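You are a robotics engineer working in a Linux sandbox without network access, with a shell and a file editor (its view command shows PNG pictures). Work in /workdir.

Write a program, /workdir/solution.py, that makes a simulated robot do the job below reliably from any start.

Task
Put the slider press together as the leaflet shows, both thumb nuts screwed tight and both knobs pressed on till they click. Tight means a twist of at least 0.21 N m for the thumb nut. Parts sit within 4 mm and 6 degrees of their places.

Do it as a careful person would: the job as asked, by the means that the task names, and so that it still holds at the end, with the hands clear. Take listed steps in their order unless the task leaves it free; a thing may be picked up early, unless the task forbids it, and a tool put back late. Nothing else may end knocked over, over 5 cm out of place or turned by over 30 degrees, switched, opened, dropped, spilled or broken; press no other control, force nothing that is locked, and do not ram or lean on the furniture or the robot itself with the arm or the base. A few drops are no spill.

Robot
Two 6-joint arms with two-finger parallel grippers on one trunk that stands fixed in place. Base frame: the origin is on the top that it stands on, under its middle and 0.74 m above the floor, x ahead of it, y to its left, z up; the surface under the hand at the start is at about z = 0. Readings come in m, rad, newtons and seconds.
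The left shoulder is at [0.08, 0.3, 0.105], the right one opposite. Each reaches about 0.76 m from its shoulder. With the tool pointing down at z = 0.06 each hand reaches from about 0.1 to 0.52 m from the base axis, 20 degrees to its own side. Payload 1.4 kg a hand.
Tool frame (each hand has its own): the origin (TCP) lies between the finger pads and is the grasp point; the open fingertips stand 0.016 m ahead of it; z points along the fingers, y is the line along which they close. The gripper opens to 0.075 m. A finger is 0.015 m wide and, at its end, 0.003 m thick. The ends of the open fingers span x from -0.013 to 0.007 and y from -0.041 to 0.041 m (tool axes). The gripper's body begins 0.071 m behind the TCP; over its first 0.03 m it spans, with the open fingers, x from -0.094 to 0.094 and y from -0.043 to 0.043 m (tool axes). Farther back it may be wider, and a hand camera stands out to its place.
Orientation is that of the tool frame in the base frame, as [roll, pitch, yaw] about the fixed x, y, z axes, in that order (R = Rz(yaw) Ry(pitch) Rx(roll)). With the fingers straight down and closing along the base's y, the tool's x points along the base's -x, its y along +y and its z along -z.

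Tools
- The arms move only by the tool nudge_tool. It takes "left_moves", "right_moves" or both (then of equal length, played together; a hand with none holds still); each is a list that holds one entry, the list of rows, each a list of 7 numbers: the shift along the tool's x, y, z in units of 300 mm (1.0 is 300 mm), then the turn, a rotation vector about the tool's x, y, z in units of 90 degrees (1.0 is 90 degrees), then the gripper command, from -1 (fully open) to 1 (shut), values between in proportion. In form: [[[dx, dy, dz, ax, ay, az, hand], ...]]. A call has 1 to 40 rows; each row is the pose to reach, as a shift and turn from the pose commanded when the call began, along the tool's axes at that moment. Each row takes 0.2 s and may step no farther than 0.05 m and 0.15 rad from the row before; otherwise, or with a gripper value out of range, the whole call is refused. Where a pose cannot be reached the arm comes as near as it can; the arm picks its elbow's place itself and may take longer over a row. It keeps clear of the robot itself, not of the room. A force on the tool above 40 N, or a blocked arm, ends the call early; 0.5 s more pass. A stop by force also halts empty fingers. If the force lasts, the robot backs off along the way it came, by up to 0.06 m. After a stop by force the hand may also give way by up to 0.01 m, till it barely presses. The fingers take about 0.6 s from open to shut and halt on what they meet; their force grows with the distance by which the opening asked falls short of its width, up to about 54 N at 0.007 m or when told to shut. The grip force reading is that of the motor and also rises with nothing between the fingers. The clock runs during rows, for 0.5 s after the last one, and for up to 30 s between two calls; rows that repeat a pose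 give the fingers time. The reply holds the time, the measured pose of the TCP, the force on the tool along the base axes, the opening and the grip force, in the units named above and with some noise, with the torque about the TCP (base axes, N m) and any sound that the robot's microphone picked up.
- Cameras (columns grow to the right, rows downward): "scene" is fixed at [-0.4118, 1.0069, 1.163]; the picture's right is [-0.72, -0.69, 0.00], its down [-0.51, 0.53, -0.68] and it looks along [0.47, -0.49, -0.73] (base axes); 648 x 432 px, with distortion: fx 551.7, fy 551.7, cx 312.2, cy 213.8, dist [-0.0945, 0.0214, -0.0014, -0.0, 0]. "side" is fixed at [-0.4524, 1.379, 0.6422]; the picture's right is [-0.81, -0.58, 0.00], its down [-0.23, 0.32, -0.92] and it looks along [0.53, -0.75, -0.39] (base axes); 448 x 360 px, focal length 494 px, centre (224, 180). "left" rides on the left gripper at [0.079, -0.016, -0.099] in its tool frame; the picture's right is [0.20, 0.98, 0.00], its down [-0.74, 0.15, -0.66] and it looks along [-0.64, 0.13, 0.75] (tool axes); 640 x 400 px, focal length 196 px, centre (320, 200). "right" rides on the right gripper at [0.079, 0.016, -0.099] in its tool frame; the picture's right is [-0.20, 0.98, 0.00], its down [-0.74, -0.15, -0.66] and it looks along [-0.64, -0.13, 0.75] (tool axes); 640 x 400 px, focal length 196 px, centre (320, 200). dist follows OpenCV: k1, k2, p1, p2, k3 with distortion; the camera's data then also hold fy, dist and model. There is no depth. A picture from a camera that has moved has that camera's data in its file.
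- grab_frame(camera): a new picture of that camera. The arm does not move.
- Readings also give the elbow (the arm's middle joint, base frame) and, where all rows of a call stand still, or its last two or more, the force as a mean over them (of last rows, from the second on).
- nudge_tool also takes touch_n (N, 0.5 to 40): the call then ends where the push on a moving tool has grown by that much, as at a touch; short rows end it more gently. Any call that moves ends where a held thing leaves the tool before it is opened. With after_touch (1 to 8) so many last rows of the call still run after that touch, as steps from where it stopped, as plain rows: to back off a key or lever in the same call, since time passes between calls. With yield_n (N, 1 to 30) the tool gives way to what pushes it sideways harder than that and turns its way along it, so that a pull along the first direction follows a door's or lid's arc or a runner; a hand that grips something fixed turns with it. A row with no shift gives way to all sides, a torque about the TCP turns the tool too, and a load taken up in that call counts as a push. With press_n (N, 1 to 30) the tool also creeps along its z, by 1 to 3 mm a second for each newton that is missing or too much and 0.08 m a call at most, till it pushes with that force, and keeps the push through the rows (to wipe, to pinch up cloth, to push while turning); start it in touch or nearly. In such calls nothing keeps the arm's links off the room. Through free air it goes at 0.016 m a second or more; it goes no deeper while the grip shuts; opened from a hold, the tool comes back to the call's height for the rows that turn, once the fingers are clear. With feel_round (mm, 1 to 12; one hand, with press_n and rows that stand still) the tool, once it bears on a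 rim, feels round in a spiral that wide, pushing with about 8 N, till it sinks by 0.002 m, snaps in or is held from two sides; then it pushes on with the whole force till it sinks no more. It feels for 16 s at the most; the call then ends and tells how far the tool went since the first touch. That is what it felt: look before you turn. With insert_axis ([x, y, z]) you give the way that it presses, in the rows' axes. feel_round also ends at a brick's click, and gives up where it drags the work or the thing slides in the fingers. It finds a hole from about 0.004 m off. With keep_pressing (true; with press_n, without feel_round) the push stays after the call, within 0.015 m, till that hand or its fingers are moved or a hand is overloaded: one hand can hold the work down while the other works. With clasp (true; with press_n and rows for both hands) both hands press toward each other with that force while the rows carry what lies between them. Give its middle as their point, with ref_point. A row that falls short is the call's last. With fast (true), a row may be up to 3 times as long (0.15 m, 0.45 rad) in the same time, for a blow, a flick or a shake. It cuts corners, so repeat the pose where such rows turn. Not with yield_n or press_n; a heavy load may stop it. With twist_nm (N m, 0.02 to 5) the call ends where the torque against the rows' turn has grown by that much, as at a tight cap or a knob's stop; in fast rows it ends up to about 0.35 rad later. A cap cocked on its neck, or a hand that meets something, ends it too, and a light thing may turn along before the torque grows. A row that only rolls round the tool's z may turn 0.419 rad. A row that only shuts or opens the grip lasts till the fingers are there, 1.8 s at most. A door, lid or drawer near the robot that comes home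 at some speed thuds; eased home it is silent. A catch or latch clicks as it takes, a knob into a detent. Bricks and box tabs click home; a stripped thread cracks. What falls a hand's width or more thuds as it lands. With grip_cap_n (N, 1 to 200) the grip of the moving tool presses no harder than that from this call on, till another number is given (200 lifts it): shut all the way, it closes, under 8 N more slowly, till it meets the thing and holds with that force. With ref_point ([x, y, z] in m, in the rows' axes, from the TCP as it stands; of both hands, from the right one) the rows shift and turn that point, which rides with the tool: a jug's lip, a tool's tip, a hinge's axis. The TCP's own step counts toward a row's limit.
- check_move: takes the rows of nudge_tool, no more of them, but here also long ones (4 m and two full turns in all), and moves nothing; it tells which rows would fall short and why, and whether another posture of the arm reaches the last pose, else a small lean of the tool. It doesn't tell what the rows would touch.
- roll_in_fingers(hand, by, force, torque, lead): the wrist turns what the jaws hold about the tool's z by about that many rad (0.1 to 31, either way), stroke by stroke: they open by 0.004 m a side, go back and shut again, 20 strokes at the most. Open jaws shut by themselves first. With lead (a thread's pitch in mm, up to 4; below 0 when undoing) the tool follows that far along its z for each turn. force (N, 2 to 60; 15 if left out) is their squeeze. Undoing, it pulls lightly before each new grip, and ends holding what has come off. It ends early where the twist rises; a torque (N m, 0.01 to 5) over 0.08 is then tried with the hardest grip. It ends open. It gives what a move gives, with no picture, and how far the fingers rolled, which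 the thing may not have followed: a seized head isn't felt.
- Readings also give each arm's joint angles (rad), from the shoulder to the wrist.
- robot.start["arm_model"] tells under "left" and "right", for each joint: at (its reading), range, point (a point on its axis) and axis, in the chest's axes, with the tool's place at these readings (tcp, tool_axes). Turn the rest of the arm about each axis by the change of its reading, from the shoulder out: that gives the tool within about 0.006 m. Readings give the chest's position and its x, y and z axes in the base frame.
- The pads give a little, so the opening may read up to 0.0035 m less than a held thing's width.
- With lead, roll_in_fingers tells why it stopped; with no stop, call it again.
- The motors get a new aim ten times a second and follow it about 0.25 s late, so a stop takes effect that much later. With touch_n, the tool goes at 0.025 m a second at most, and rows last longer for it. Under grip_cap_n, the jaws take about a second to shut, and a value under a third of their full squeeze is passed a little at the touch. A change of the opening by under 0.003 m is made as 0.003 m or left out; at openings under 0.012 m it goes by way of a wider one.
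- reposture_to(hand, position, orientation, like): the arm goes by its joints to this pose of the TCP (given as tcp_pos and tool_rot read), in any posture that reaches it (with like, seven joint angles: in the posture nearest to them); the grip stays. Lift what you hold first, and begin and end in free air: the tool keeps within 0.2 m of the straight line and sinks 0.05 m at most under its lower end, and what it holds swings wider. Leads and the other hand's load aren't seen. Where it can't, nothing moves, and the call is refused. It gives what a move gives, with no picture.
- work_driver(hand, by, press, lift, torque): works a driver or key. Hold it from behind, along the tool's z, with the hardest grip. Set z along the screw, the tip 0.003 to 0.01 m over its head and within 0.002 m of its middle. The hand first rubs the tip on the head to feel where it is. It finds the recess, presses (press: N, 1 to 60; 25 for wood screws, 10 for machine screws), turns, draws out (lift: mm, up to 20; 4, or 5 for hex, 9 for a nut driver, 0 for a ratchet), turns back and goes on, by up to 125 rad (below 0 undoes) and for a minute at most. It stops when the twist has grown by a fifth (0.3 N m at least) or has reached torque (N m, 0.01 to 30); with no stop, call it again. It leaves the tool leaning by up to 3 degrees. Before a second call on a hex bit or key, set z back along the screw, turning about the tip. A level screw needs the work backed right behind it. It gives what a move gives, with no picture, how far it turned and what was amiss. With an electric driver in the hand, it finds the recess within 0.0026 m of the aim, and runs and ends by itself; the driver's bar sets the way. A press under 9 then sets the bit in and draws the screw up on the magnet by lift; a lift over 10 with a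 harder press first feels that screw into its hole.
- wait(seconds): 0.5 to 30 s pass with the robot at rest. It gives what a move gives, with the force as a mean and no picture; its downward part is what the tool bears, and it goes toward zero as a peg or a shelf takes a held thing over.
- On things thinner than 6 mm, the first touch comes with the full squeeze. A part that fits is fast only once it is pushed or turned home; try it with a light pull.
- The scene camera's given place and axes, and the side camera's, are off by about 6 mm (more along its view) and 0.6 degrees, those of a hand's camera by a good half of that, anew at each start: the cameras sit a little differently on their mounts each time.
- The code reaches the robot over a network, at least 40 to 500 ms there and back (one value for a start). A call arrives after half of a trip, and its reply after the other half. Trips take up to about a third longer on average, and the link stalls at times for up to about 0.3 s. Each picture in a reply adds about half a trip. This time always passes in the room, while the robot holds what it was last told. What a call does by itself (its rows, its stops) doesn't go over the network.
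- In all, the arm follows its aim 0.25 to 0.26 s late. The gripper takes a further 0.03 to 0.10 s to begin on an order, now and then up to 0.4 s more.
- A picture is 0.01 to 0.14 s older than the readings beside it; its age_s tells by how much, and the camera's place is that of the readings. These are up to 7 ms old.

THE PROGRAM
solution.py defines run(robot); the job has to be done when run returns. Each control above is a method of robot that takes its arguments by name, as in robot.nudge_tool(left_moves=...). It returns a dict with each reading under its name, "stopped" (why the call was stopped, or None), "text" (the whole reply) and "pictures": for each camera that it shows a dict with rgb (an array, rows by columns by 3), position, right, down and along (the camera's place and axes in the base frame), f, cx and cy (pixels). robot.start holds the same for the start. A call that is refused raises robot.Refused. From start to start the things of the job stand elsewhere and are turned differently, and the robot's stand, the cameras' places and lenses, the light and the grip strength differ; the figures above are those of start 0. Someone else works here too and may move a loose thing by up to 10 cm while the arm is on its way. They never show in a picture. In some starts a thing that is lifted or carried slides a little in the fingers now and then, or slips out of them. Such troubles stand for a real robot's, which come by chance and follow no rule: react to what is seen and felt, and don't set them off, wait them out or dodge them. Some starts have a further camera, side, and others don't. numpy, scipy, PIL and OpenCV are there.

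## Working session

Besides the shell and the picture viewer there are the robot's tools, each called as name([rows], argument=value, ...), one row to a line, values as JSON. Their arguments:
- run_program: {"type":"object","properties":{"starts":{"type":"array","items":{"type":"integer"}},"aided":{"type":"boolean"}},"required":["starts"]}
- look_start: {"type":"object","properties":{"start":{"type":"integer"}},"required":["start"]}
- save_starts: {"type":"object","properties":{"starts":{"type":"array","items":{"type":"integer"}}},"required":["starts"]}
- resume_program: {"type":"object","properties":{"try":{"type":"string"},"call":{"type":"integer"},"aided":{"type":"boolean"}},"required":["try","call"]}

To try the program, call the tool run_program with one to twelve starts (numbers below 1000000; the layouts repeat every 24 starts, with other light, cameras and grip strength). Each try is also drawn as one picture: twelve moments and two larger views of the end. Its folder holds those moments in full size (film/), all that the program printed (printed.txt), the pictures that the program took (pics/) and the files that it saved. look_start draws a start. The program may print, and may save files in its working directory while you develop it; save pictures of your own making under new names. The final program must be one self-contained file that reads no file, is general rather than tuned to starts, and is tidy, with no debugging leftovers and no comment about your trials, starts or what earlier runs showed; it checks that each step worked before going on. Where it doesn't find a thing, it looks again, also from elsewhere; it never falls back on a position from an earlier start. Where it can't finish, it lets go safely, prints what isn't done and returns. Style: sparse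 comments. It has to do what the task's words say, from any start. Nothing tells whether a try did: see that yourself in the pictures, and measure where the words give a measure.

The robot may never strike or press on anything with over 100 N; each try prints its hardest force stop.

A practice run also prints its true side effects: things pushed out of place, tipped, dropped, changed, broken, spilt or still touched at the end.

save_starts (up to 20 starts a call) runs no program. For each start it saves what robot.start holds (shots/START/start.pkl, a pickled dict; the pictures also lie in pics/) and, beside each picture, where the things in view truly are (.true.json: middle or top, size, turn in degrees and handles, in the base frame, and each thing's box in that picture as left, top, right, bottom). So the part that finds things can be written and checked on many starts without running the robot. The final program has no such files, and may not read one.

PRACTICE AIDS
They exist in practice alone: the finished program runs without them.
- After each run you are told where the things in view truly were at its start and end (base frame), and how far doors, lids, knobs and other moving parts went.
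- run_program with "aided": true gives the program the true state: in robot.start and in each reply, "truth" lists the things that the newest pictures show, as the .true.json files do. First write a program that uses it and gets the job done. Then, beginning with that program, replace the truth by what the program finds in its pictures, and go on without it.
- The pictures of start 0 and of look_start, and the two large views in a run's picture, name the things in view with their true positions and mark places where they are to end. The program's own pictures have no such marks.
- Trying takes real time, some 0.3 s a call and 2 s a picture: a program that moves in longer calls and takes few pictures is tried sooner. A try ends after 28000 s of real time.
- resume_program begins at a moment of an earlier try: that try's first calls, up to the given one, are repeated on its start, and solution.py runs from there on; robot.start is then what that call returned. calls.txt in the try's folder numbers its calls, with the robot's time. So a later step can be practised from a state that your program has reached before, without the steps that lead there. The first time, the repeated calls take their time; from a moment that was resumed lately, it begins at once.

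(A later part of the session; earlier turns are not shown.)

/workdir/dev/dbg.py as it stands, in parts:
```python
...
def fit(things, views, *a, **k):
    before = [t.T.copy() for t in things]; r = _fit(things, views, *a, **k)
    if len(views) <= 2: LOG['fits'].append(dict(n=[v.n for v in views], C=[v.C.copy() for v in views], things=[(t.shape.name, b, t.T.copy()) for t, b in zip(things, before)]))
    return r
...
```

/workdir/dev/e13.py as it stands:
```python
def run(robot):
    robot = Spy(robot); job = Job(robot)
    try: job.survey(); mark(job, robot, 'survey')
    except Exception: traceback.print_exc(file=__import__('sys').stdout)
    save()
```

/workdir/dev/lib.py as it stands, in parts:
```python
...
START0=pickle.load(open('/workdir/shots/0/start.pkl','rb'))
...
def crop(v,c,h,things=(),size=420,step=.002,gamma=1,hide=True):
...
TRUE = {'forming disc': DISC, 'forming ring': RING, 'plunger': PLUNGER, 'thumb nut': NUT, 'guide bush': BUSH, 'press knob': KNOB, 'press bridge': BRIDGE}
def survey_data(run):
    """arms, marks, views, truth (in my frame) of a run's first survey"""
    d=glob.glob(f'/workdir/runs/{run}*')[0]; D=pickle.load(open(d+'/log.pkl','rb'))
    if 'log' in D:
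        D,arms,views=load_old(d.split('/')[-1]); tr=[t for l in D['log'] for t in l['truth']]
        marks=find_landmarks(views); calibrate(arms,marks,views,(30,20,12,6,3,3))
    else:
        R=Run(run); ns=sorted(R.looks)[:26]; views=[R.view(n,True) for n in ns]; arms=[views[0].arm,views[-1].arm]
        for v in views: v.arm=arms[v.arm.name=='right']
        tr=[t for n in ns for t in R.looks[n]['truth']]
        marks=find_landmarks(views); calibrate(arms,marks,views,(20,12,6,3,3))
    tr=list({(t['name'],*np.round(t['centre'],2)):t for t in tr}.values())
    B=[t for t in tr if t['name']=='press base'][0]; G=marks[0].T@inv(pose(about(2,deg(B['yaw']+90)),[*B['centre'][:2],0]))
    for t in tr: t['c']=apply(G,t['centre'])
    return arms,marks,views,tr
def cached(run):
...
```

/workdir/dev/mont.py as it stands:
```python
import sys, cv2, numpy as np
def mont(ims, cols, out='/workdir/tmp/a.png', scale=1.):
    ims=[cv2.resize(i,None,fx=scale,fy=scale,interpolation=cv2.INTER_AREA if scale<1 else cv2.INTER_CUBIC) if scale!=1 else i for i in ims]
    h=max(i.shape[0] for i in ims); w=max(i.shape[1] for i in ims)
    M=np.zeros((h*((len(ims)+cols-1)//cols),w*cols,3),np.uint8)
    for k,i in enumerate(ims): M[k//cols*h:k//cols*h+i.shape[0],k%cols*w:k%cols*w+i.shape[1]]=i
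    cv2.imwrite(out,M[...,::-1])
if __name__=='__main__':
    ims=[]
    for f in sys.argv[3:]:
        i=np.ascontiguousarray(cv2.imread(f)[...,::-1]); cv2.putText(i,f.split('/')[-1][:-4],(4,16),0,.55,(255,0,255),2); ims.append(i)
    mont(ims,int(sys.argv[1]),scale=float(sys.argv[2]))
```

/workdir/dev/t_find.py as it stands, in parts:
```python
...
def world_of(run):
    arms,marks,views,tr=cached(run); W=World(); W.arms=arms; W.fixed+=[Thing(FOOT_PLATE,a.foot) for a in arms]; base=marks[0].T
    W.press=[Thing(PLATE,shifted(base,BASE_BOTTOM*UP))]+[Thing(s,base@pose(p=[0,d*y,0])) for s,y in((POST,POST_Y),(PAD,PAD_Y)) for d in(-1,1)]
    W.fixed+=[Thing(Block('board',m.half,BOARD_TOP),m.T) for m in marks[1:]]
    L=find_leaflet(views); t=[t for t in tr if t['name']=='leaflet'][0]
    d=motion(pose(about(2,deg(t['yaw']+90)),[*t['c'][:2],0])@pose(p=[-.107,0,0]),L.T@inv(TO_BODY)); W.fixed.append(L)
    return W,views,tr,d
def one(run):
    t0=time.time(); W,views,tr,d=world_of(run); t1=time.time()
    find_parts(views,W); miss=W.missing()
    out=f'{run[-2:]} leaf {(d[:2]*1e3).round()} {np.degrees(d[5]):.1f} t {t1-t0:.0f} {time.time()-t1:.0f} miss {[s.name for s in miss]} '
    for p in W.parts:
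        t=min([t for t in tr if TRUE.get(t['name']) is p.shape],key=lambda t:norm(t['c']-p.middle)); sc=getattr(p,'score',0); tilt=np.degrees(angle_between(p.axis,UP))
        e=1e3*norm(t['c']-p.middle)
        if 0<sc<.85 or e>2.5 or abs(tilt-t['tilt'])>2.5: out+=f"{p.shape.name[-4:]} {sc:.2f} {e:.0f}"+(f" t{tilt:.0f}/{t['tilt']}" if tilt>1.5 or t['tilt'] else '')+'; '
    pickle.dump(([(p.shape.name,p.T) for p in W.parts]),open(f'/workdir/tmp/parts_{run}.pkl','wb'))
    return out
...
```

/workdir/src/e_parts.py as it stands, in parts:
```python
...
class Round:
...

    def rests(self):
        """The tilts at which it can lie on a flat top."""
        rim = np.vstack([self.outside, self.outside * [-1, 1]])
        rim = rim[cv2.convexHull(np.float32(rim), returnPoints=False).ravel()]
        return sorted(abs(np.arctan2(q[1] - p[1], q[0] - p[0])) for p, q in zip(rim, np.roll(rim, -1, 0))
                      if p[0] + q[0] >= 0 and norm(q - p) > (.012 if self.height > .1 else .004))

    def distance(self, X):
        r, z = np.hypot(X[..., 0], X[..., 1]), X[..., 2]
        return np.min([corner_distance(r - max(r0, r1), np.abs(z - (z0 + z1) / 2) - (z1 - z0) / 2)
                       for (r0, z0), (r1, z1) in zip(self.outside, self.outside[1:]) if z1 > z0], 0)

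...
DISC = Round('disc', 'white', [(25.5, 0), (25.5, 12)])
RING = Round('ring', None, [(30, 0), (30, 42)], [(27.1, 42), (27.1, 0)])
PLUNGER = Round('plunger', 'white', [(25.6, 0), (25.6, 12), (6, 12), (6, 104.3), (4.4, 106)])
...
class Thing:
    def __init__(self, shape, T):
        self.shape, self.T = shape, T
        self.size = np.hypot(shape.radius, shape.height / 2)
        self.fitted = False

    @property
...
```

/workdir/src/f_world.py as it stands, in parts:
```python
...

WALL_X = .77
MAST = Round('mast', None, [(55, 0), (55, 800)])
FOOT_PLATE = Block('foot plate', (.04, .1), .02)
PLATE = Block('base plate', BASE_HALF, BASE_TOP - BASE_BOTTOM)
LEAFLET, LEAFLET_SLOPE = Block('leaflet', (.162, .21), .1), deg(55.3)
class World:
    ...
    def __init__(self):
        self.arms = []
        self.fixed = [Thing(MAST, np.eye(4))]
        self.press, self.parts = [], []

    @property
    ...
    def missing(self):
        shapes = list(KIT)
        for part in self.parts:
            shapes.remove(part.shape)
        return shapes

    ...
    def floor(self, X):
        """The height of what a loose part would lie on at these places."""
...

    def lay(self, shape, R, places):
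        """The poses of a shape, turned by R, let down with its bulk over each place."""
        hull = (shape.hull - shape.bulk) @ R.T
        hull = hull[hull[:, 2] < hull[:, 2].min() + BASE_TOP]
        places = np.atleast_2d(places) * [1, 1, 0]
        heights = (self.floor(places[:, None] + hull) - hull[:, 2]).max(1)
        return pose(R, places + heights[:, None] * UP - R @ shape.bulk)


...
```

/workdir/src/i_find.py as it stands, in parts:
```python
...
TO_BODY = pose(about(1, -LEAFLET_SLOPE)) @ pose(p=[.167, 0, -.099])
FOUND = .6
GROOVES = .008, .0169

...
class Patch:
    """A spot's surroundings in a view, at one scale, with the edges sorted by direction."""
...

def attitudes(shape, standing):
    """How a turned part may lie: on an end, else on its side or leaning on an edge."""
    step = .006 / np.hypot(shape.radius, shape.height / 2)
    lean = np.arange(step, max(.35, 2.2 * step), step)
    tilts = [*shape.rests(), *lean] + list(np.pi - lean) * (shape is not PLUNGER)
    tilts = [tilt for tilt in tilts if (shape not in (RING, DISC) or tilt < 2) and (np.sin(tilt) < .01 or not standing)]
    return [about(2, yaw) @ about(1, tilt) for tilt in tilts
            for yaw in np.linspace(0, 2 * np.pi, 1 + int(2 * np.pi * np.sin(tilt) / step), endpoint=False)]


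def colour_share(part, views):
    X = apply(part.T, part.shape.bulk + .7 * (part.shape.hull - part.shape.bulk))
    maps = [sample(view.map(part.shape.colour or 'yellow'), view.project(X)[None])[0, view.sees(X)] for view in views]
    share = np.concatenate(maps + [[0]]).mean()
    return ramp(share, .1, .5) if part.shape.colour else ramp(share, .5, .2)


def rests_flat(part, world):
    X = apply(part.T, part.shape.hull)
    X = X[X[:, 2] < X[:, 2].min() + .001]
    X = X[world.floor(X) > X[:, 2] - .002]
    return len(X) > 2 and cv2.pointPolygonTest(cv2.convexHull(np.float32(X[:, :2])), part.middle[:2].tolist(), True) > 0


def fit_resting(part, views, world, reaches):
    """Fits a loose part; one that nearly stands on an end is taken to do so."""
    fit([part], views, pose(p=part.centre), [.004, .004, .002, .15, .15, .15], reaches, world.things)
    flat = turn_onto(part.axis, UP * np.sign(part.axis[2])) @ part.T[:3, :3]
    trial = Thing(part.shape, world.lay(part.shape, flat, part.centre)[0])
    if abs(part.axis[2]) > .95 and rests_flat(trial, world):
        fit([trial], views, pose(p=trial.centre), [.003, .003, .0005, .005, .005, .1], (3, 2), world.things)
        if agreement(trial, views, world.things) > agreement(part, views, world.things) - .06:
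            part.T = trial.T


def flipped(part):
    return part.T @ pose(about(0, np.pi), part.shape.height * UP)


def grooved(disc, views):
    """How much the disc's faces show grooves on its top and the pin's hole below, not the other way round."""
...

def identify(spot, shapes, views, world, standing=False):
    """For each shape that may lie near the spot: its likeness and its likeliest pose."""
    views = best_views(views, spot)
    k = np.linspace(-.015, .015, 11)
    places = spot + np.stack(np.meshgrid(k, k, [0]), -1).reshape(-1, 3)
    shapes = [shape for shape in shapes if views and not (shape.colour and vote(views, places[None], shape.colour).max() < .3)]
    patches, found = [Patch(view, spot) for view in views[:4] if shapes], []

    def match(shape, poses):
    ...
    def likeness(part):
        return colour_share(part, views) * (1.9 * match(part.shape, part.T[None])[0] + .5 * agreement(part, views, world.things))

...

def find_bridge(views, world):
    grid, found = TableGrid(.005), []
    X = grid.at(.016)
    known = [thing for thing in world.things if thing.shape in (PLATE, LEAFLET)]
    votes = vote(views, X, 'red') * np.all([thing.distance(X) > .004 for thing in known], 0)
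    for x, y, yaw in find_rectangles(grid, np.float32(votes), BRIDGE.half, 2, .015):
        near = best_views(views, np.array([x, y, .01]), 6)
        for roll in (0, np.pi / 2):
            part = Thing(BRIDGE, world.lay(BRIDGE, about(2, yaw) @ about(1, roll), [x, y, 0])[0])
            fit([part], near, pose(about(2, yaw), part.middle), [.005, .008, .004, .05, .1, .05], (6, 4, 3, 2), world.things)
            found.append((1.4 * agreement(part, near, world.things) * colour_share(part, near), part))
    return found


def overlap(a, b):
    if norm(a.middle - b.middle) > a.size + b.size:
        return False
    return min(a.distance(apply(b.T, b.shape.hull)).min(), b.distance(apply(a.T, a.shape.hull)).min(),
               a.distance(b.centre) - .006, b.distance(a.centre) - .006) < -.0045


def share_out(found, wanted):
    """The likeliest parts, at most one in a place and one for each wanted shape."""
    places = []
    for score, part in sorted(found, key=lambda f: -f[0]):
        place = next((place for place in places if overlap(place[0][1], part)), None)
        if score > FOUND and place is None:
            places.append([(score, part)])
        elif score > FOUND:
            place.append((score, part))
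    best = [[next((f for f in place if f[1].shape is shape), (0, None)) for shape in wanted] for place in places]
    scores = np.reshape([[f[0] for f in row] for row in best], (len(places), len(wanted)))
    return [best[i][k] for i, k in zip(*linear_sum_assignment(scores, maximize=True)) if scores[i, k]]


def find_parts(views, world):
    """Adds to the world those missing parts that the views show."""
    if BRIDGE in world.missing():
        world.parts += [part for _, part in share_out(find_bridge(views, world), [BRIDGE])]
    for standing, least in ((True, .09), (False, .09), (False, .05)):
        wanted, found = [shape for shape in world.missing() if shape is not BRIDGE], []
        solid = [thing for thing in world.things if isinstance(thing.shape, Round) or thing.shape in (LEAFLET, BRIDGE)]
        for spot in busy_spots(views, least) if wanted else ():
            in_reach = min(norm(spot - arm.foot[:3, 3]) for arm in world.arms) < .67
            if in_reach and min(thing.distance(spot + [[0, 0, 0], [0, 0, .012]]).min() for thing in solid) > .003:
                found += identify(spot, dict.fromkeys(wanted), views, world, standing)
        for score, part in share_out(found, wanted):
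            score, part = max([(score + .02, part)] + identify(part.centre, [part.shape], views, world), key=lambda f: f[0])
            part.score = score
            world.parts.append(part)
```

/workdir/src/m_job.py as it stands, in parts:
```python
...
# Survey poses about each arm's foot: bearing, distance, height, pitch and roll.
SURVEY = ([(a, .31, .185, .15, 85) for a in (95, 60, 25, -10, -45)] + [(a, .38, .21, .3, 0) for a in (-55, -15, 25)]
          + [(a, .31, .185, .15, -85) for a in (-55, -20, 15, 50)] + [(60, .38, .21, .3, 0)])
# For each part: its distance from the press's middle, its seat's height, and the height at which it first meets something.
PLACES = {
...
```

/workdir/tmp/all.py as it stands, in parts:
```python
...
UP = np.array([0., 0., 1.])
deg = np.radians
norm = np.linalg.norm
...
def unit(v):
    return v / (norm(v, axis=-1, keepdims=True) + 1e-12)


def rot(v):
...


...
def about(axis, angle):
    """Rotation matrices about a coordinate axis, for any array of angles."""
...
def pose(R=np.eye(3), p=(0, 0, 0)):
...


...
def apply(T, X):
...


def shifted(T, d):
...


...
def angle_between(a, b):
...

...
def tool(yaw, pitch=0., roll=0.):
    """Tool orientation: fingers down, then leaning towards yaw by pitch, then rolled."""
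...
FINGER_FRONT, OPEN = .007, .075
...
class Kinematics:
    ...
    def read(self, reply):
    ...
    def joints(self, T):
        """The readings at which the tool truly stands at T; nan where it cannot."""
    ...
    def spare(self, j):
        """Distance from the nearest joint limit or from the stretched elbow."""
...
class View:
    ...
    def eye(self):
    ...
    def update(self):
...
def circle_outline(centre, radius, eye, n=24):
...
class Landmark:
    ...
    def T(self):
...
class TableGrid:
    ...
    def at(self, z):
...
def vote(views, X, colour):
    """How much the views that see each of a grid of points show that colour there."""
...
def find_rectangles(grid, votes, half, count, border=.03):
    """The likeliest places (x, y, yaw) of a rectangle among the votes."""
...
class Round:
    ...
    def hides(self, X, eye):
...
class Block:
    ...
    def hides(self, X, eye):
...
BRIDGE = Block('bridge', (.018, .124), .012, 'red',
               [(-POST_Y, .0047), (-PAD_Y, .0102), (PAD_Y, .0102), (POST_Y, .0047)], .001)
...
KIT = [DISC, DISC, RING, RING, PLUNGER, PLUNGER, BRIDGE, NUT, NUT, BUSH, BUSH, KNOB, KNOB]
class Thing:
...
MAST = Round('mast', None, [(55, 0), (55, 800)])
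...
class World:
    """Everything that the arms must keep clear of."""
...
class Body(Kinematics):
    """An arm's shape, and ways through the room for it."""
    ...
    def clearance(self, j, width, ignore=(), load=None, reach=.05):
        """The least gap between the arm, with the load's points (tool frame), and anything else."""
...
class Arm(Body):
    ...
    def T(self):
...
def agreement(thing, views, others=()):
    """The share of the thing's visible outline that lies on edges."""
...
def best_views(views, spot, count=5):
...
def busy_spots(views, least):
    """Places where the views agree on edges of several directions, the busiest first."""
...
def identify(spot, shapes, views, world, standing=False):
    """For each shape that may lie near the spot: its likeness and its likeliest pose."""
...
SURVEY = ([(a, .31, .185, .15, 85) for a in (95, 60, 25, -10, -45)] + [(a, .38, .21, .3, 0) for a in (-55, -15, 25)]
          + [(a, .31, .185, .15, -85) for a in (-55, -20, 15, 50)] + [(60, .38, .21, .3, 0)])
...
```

View /workdir/tmp/a.png

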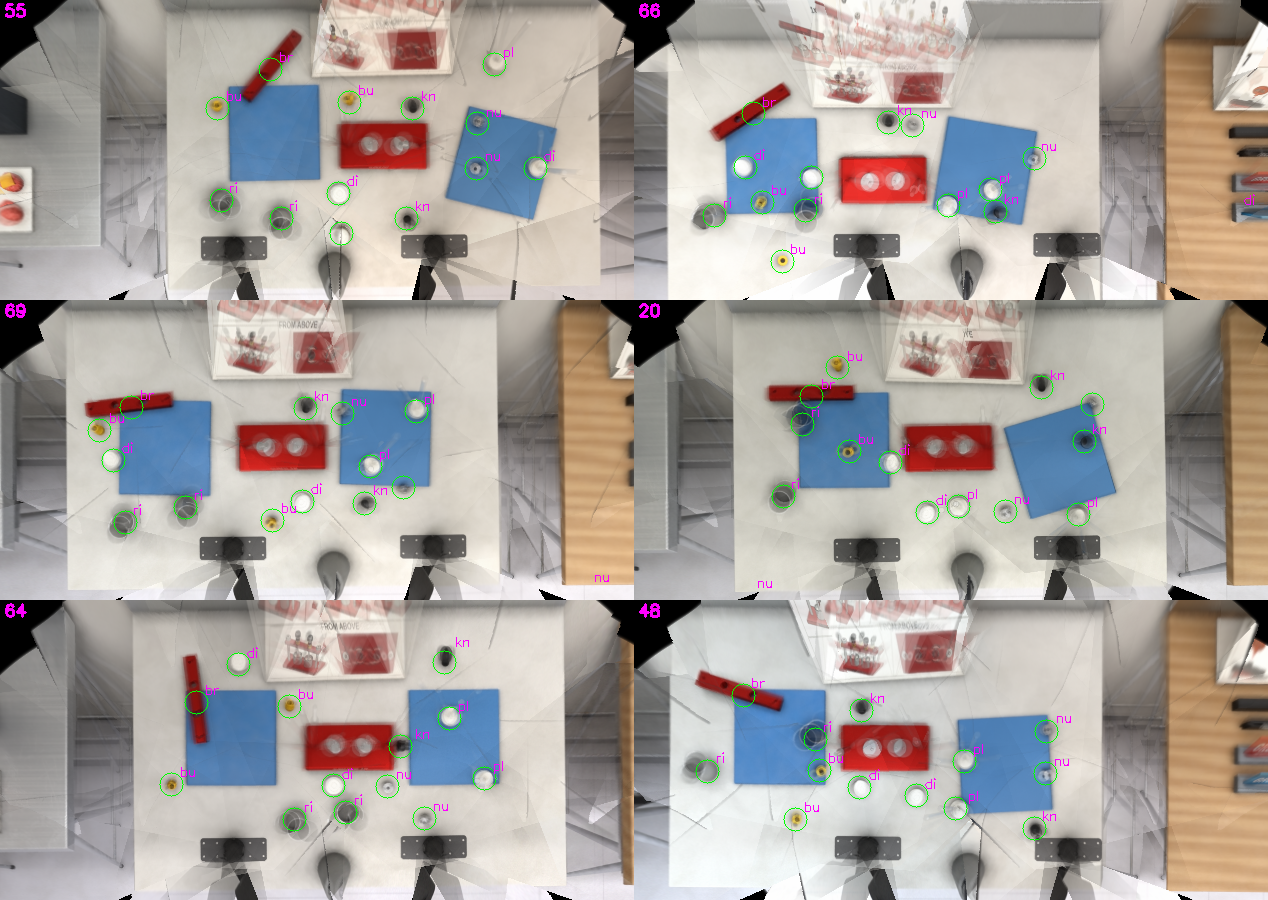

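```bash
cd /workdir/dev; cat > t_case.py <<'EOF'
from t_find import *
cases={'55':[('plunger',(.29,-.607)),('forming disc',(.1,-.023))],'66':[('forming disc',(.264,.465))],'69':[('thumb nut',(.23,-.21))],'20':[('thumb nut',(.48,-.38))],'64':[('press knob',(.613,-.341))]}
runs={r[-2:]:r for r in [d.split('/')[-1] for d in sorted(glob.glob('/workdir/runs/021*'))]+['007_start20']}
ims=[]
for k,l in cases.items():
    W,views,tr,d=world_of(runs[k]); spots={le:np.array(list(busy_spots(views,le))) for le in (.09,.05)}
    for name,xy in l:
        t=min([t for t in tr if t['name']==name],key=lambda t:norm(t['c'][:2]-xy)); c=t['c']
        print(k,name,c,t['tilt'],{le:round(1e3*norm(s[:,:2]-c[:2],axis=1).min()) for le,s in spots.items()},[round(norm(v.eye-c),2) for v in best_views(views,c*[1,1,0]+[0,0,.012])])
        f=identify(c*[1,1,0]+[0,0,.012],dict.fromkeys(s for s in KIT if s is not BRIDGE),views,W)
        print('   ',[(p.shape.name,round(s,2),round(1e3*norm(p.middle-c)),round(np.degrees(angle_between(p.axis,UP)))) for s,p in f])
        own=[p for s,p in f if p.shape is TRUE[name]]
        vs=best_views(views,c*[1,1,0]+[0,0,.012])[:4]
        ims+=[crop(v,c,.06 if name=='plunger' else .04,own if i%2 else (),size=210) for i,v in enumerate(vs)]+[np.zeros((210,210,3),np.uint8)]*(4-len(vs))
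mont(ims,8)
EOF
OMP_NUM_THREADS=1 python3 t_case.py
```

```text
55 plunger [ 0.29 -0.61  0.06] 0 {0.09: 4, 0.05: 4} [np.float64(0.25), np.float64(0.27), np.float64(0.28), np.float64(0.3), np.float64(0.39)]
    [('disc', np.float64(1.13), 46, 180), ('ring', np.float64(0.41), 25, 18), ('plunger', np.float64(1.04), 1, 0), ('thumb nut', np.float64(0.5), 43, 31)]
55 forming disc [ 0.1  -0.02  0.01] 0 {0.09: 27, 0.05: 27} [np.float64(0.48)]
    [('disc', np.float64(1.22), 2, 0), ('ring', np.float64(0.55), 26, 89), ('plunger', np.float64(0.66), 47, 0), ('thumb nut', np.float64(0.85), 15, 34)]
66 forming disc [0.27 0.47 0.01] 0 {0.09: 27, 0.05: 10} [np.float64(0.27), np.float64(0.27), np.float64(0.32), np.float64(0.42), np.float64(0.54)]
    [('disc', np.float64(1.25), 1, 0), ('ring', np.float64(0.37), 16, 0), ('plunger', np.float64(0.7), 47, 0), ('thumb nut', np.float64(0.34), 25, 87)]
69 thumb nut [ 0.23 -0.21  0.01] 42 {0.09: 14, 0.05: 14} [np.float64(0.3), np.float64(0.31), np.float64(0.35), np.float64(0.39), np.float64(0.39)]
    [('disc', np.float64(0.3), 11, 148), ('plunger', np.float64(0.22), 49, 11), ('thumb nut', np.float64(0.76), 0, 39), ('knob', np.float64(0.0), 11, 79)]
20 thumb nut [ 0.48 -0.38  0.01] 46 {0.09: 13, 0.05: 13} [np.float64(0.31), np.float64(0.32), np.float64(0.36), np.float64(0.36), np.float64(0.41)]
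    [('disc', np.float64(0.34), 8, 28), ('thumb nut', np.float64(0.78), 2, 46), ('knob', np.float64(0.04), 9, 72)]
64 press knob [ 0.61 -0.34  0.02] 0 {0.09: 14, 0.05: 14} [np.float64(0.38), np.float64(0.41), np.float64(0.41)]
    [('disc', np.float64(0.49), 7, 28), ('ring', np.float64(0.32), 21, 88), ('plunger', np.float64(0.44), 46, 19), ('thumb nut', np.float64(0.58), 9, 11), ('knob', np.float64(0.94), 9, 58)]
```

View /workdir/tmp/a.png

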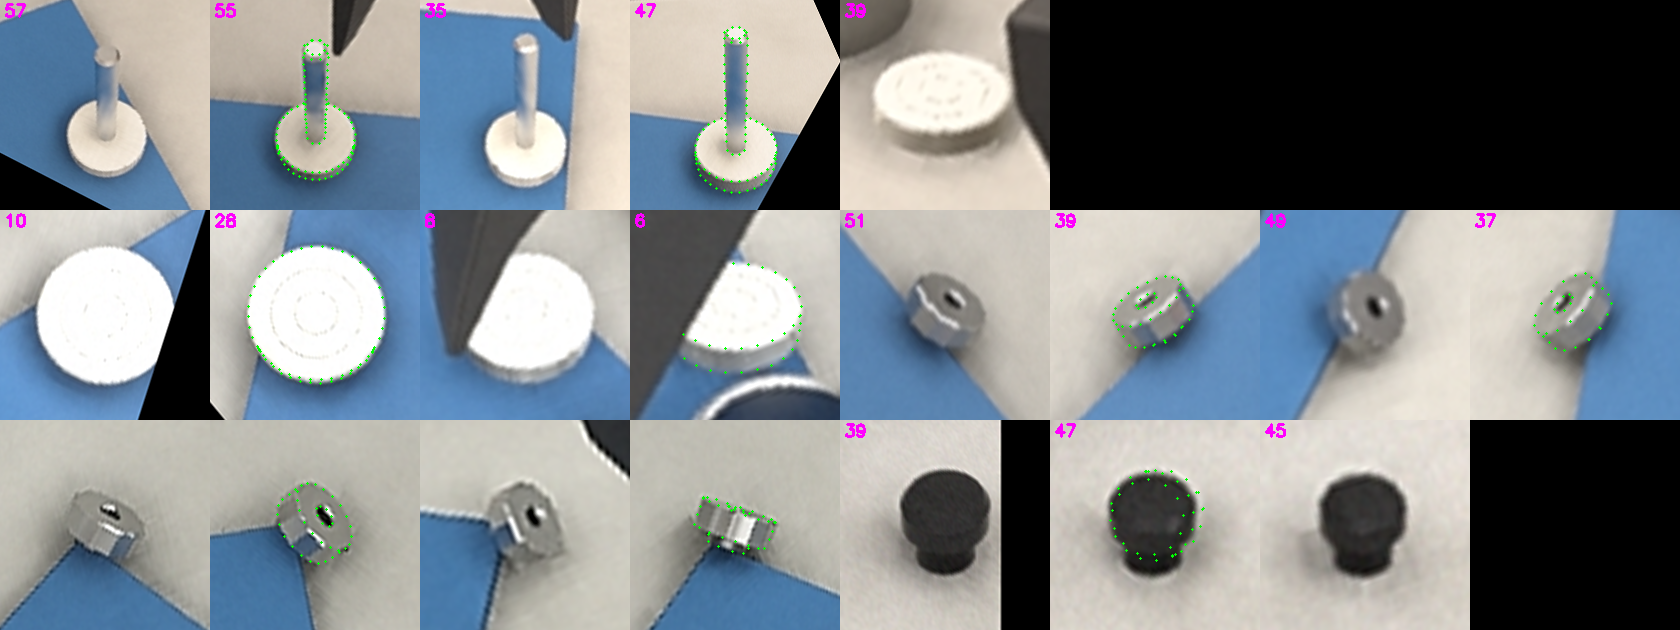

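```bash
cd /workdir/dev; cat > t_cov.py <<'EOF'
from lib import *
arms,marks,views,tr=cached('021_start55')
print(np.degrees(arms[0].low),np.degrees(arms[0].high))
def fake(arm,T):
    v=copy.copy(next(v for v in views if v.arm is arm)); v.j=arm.joints(T); v.deviation=np.zeros(6); v.update(); return v
def cover(survey):
    W=World(); bodies=[Body(START0,n,W) for n in('left','right')]; vs=[]
    for arm,b in zip(arms,bodies):
        for bearing,r,z,pitch,roll in survey:
            a=deg(bearing)*arm.side; T=arm.foot@pose(tool(a,pitch,deg(roll)*arm.side),[r*np.cos(a),r*np.sin(a),z]); vs.append(fake(arm,T))
            j=b.joints(T)
            if b.spare(j)<.05 or b.clearance(j,OPEN)[0]<.03: print('tight',bearing,r,roll,b.spare(j),b.clearance(j,OPEN))
    for x in np.arange(.7,-.07,-.05):
        print(f'{x:5.2f} ',''.join(str(min(9,len([v for v in best_views(vs,np.array([x,y,.012]),9) if norm(v.eye-[x,y,0])<.4 and not Thing(MAST,np.eye(4)).hides(np.array([[x,y,.012]]),v.eye)[0]]))) for y in np.arange(.9,-.81,-.025)))
cover(SURVEY)
cover(SURVEY+[(-75,.25,.185,.1,0),(-60,.2,.185,0,40),(95,.38,.21,.3,0)])
EOF
OMP_NUM_THREADS=1 python3 t_cov.py
```

```text
[-173.  -88.    2.  -88.  -88. -118.] [148. 118. 175.  88.  88. 118.]
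 0.70  000000000000000000000000000000000000000000000000000000000000000000000
 0.65  000000000000000000000000000000000000000000000000000000000000000000000
 0.60  000000000000000000112111112211000000000001011221111121100000000000000
 0.55  000000000000002233332343334333322221012222333343334323333220000000000
 0.50  000000000011223333344455322333322233432222333323455444333332211000000
 0.45  000000011223333323444455443344444756665744444334455444432333333211000
 0.40  000000022234455444443445543333679897879897633344554434334456443222100
 0.35  000001333444454544222333332245568776667786554223333322244555444433310
 0.30  000012333444444343333333443333554566666555533334433333334344444433322
 0.25  000122322344323322344544445445555555655555554454454544422232344322222
 0.20  001122224444322333444555655555545454445454555555655544443322344443222
 0.15  000011223444323333444445655555543332023334555565654544433332344432211
 0.10  000012222232211222333342135444322210001222244454134333332211223222221
 0.05  000111222211111122222100001222221110001112222210000122222211111222211
-0.00  000111112211111111000000000000000000000000000000000000111111111221111
-0.05  001111111111100000000000000000000000000000000000000000000000111111111
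tight -75 0.25 0 0.06666875319340315 [0.02]
tight -60 0.2 40 -0.02700433520268475 [0.04]
tight -75 0.25 0 0.06666875319340315 [0.02]
tight -60 0.2 40 -0.02700433520268475 [0.04]
 0.70  000000000000000000000000000000000000000000000000000000000000000000000
 0.65  000000000000000000000000000000000000000000000000000000000000000000000
 0.60  000000000000000000112111112211000000000001011221111121100000000000000
 0.55  000000000000002233332343334333322221012222333343334323333220000000000
 0.50  000000000011223333344455322333322233432222333323455444333332211000000
 0.45  000000011223333323444455443344444756665744444334455444432333333211000
 0.40  000000022234455444443445543444789997879998744444554434334456443222100
 0.35  000001333444454544222333333467789998689998776423333322244555444433310
 0.30  000012333444444343333333443555776789988777755534433333334344444433322
 0.25  000123432344323322344544445567777887878877776554454544422232344333332
 0.20  001133335444322333444555655667778798889787776655655544443322344454333
 0.15  000122334544323333444445655666776676467667766665654544433332344543322
 0.10  001123333332211222333342135455445554445544355554134333332211223333332
 0.05  001222333321111122222100001233344441014444333310000122222211112333322
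-0.00  001222223321111111000000000011111200000211111000000000111111112332222
-0.05  001222222222100000000000000011111120002111111000000000000000122222222
```

```bash
cd /workdir; python3 - <<'EOF'
import re
s=open('src/i_find.py').read()
a=s.index('def attitudes'); b=s.index('def colour_share')
s=s[:a]+'''def attitudes(shape, freedom):
    """How a turned part may lie: on an end (freedom 0), also on its side (1), also leaning on something (2)."""
    step = .006 / np.hypot(shape.radius, shape.height / 2)
    lean = np.arange(step, max(.35, 2.2 * step), step)
    tilts = [tilt for tilt in shape.rests() if freedom or np.sin(tilt) < .01]
    if freedom > 1:
        tilts += list(lean) + list(np.pi - lean) * (shape is not PLUNGER)
    return [about(2, yaw) @ about(1, tilt) for tilt in tilts if shape not in (RING, DISC) or tilt < 2
            for yaw in np.linspace(0, 2 * np.pi, 1 + int(2 * np.pi * np.sin(tilt) / step), endpoint=False)]


'''+s[b:]
a=s.index('def rests_flat'); b=s.index('def flipped')
s=s[:a]+'''def rests_flat(part, world):
    X = apply(part.T, part.shape.hull)
    X = X[X[:, 2] < X[:, 2].min() + .001]
    X = X[world.floor(X) > X[:, 2] - .002]
    return len(X) > 1 and cv2.pointPolygonTest(cv2.convexHull(np.float32(X[:, :2])), part.centre[:2].tolist(), True) > -.002


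def fit_resting(part, views, world, reaches):
    """Fits a loose part; one that nearly lies at rest on a flat top is taken to do so."""
    fit([part], views, pose(p=part.centre), [.004, .004, .002, .15, .15, .15], reaches, world.things)
    tilt = angle_between(part.axis, UP)
    rest = min(part.shape.rests(), key=lambda rest: abs(rest - tilt))
    R = rot((rest - tilt) * unit(np.cross(UP, part.axis))) @ part.T[:3, :3]
    trial = Thing(part.shape, world.lay(part.shape, R, part.centre)[0])
    if abs(rest - tilt) < .35 and rests_flat(trial, world):
        fit([trial], views, pose(p=trial.centre), [.003, .003, .0005, .005, .005, .1], (3, 2), world.things)
        benefit = .2 if world.level(part.centre, part.size) else .06
        if agreement(trial, views, world.things) > agreement(part, views, world.things) - benefit:
            part.T = trial.T


'''+s[b:]
a=s.index('def identify'); b=s.index('def find_bridge')
s=s[:a]+'''def square(half, count):
    k = np.linspace(-half, half, count)
    return np.stack(np.meshgrid(k, k, [0]), -1).reshape(-1, 3)


def identify(spot, shapes, views, world, freedom):
    """For each shape that may lie near the spot: its likeliest pose, with its likeness."""
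    views, near = best_views(views, spot), square(.015, 11)
    shapes = [shape for shape in shapes if views and not (shape.colour and vote(views, spot + near[None], shape.colour).max() < .3)]
    patches, found = [Patch(view, spot) for view in views[:4] if shapes], {}

    def match(shape, poses):
        edges, length = sum(patch.match(shape, poses) for patch in patches)
        return edges / (length + .08 * len(patches))

    for shape in shapes:
        trials, chosen, middle = [], [], spot
        if shape.radius > .02:
            poses = world.lay(shape, np.eye(3), spot + square(.033, 23))
            middle = poses[match(shape, poses).argmax(), :3, 3]
        level = world.level(spot, shape.radius + .03)
        for R in attitudes(shape, freedom - (level and freedom == 2)):
            centre = middle if abs(R[2, 2]) > .9 else spot
            poses = shifted(world.lay(shape, R, centre)[0], near) if level else world.lay(shape, R, centre + near)
            score = match(shape, poses)
            trials.append((score.max(), Thing(shape, poses[score.argmax()])))
        trials.sort(key=lambda trial: -trial[0])
        for score, part in trials:
            if score > max(.1, .6 * trials[0][0]) and len(chosen) < 5 and all(part.axis @ c.axis < .93 for c in chosen):
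                chosen.append(part)
        for part in chosen:
            fit_resting(part, views, world, (3, 2, 2))
            if shape is DISC and grooved(part, views) < 0:
                part.T = flipped(part)
            edges = 1.9 * match(shape, part.T[None])[0] + .5 * agreement(part, views, world.things)
            part.likeness = edges * colour_share(part, views) * min(1, .7 + .1 * len(views))
            if not any(overlap(part, thing) for thing in world.things):
                found[shape] = max(found.get(shape, part), part, key=lambda part: part.likeness)
    if DISC in found and PLUNGER in found and found[PLUNGER].likeness > .75 * found[DISC].likeness:
        del found[DISC]
    return list(found.values())


'''+s[b:]
a=s.index('def find_bridge'); b=s.index('def overlap')
s=s[:a]+'''def find_bridge(views, world):
    grid, found = TableGrid(.005), []
    X = grid.at(.016)
    known = [thing for thing in world.things if thing.shape in (PLATE, LEAFLET)]
    votes = vote(views, X, 'red') * np.all([thing.distance(X) > .004 for thing in known], 0)
    for x, y, yaw in find_rectangles(grid, np.float32(votes), BRIDGE.half, 2, .015):
        near = best_views(views, np.array([x, y, .01]), 6)
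        part = Thing(BRIDGE, world.lay(BRIDGE, about(2, yaw), [x, y, 0])[0])
        fit([part], near, pose(about(2, yaw), part.middle), [.005, .008, .004, .05, .1, .05], (6, 4, 3, 2), world.things)
        part.likeness = 1.4 * agreement(part, near, world.things) * colour_share(part, near)
        found.append(part)
    return found


'''+s[b:]
a=s.index('def share_out')
s=s[:a]+'''def share_out(found, wanted):
    """The likeliest parts, at most one in a place and one for each wanted shape."""
    places = []
    for part in sorted((part for part in found if part.likeness > FOUND), key=lambda part: -part.likeness):
        place = next((place for place in places if overlap(place[0], part)), None)
        if place is None:
            places.append([part])
        else:
            place.append(part)
    best = [[next((part for part in place if part.shape is shape), None) for shape in wanted] for place in places]
    scores = np.reshape([[part.likeness if part else 0 for part in row] for row in best], (len(places), len(wanted)))
    return [best[i][k] for i, k in zip(*linear_sum_assignment(scores, maximize=True)) if scores[i, k]]


def find_parts(views, world, around=np.zeros(3), within=np.inf):
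    """Adds to the world those missing parts that the views show."""
    if BRIDGE in world.missing():
        world.parts += share_out(find_bridge(views, world), [BRIDGE])
    for freedom, least in ((0, .09), (2, .09), (3, .05)):
        wanted, found = [shape for shape in world.missing() if shape is not BRIDGE], []
        solid = [thing for thing in world.things if isinstance(thing.shape, Round) or thing.shape in (LEAFLET, BRIDGE)]
        for spot in busy_spots(views, least) if wanted else ():
            free = min(thing.distance(spot + [[0, 0, 0], [0, 0, .012]]).min() for thing in solid) > .003
            if free and world.on_bench(spot) and norm((spot - around)[:2]) < within:
                found += identify(spot, dict.fromkeys(wanted), views, world, freedom)
        for part in share_out([part for part in found if freedom or part.likeness > SURE], wanted):
            others = identify(part.centre, [part.shape], views, world, max(freedom, 2))
            world.parts.append(max([part] + others, key=lambda other: other.likeness + .03 * (other is part)))
'''
s=s.replace("FOUND = .6\n","FOUND, SURE = .6, .8\n")
open('src/i_find.py','w').write(s)

s=open('src/e_parts.py').read()
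s=s.replace("        self.fitted = False\n","        self.fitted, self.likeness = False, 1.\n")
s=s.replace('''    def distance(self, X):
        flat = corner''','''    def rests(self):
        return [0.]

    def distance(self, X):
        flat = corner''')
open('src/e_parts.py','w').write(s)

s=open('src/f_world.py').read()
s=s.replace("WALL_X = .77\n","WALL_X, BENCH_FRONT, BENCH_HALF, REACH = .77, -.06, .63, .67\n")
s=s.replace("        self.press, self.parts = [], []\n","        self.base, self.press, self.parts = None, [], []\n")
s=s.replace('''    def lay(self''','''    def level(self, places, radius):
        return np.ptp(self.floor(places[..., None, :] + circle_outline(0, radius, UP)[0]), axis=-1) == 0

    def on_bench(self, X, margin=0.):
        reached = np.min([norm(X - arm.foot[:3, 3], axis=-1) for arm in self.arms], 0) < REACH
        return reached & (X[..., 0] > BENCH_FRONT + margin) & (np.abs(X[..., 1] - self.base[1, 3]) < BENCH_HALF - margin)

    def lay(self''')
open('src/f_world.py','w').write(s)
s=open('src/m_job.py').read()
a=s.index('SURVEY ='); b=s.index('# For each part')
s=s[:a]+'''SURVEY = ([(a, .31, .185, .15, 85) for a in (95, 60, 25, -10, -45)] + [(-74, .28, .185, .15, 0)]
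          + [(a, .38, .21, .3, 0) for a in (-55, -15, 25)] + [(a, .31, .185, .15, -85) for a in (-55, -20, 15, 50)]
          + [(a, .38, .21, .3, 0) for a in (60, 95)])
'''+s[b:]
open('src/m_job.py','w').write(s)
s=open('dev/t_find.py').read()
s=s.replace("base=marks[0].T\n","base=W.base=marks[0].T\n").replace("sc=getattr(p,'score',0)","sc=p.likeness").replace("glob.glob('/workdir/runs/021*')","glob.glob('/workdir/runs/02[12]*')")
open('dev/t_find.py','w').write(s)
s=open('dev/lib.py').read()
s=s.replace("ns=sorted(R.looks)[:26]","ns=sorted(R.looks)[:26 if int(run[:3])<22 else 30]")
open('dev/lib.py','w').write(s)
EOF
python3 dev/build.py dev/dbg.py dev/e13.py; cd dev; (OMP_NUM_THREADS=1 timeout 900 python3 t_find.py > ../tmp/find.txt 2>&1 &) ; echo started
```

```text
1544 lines
started
```

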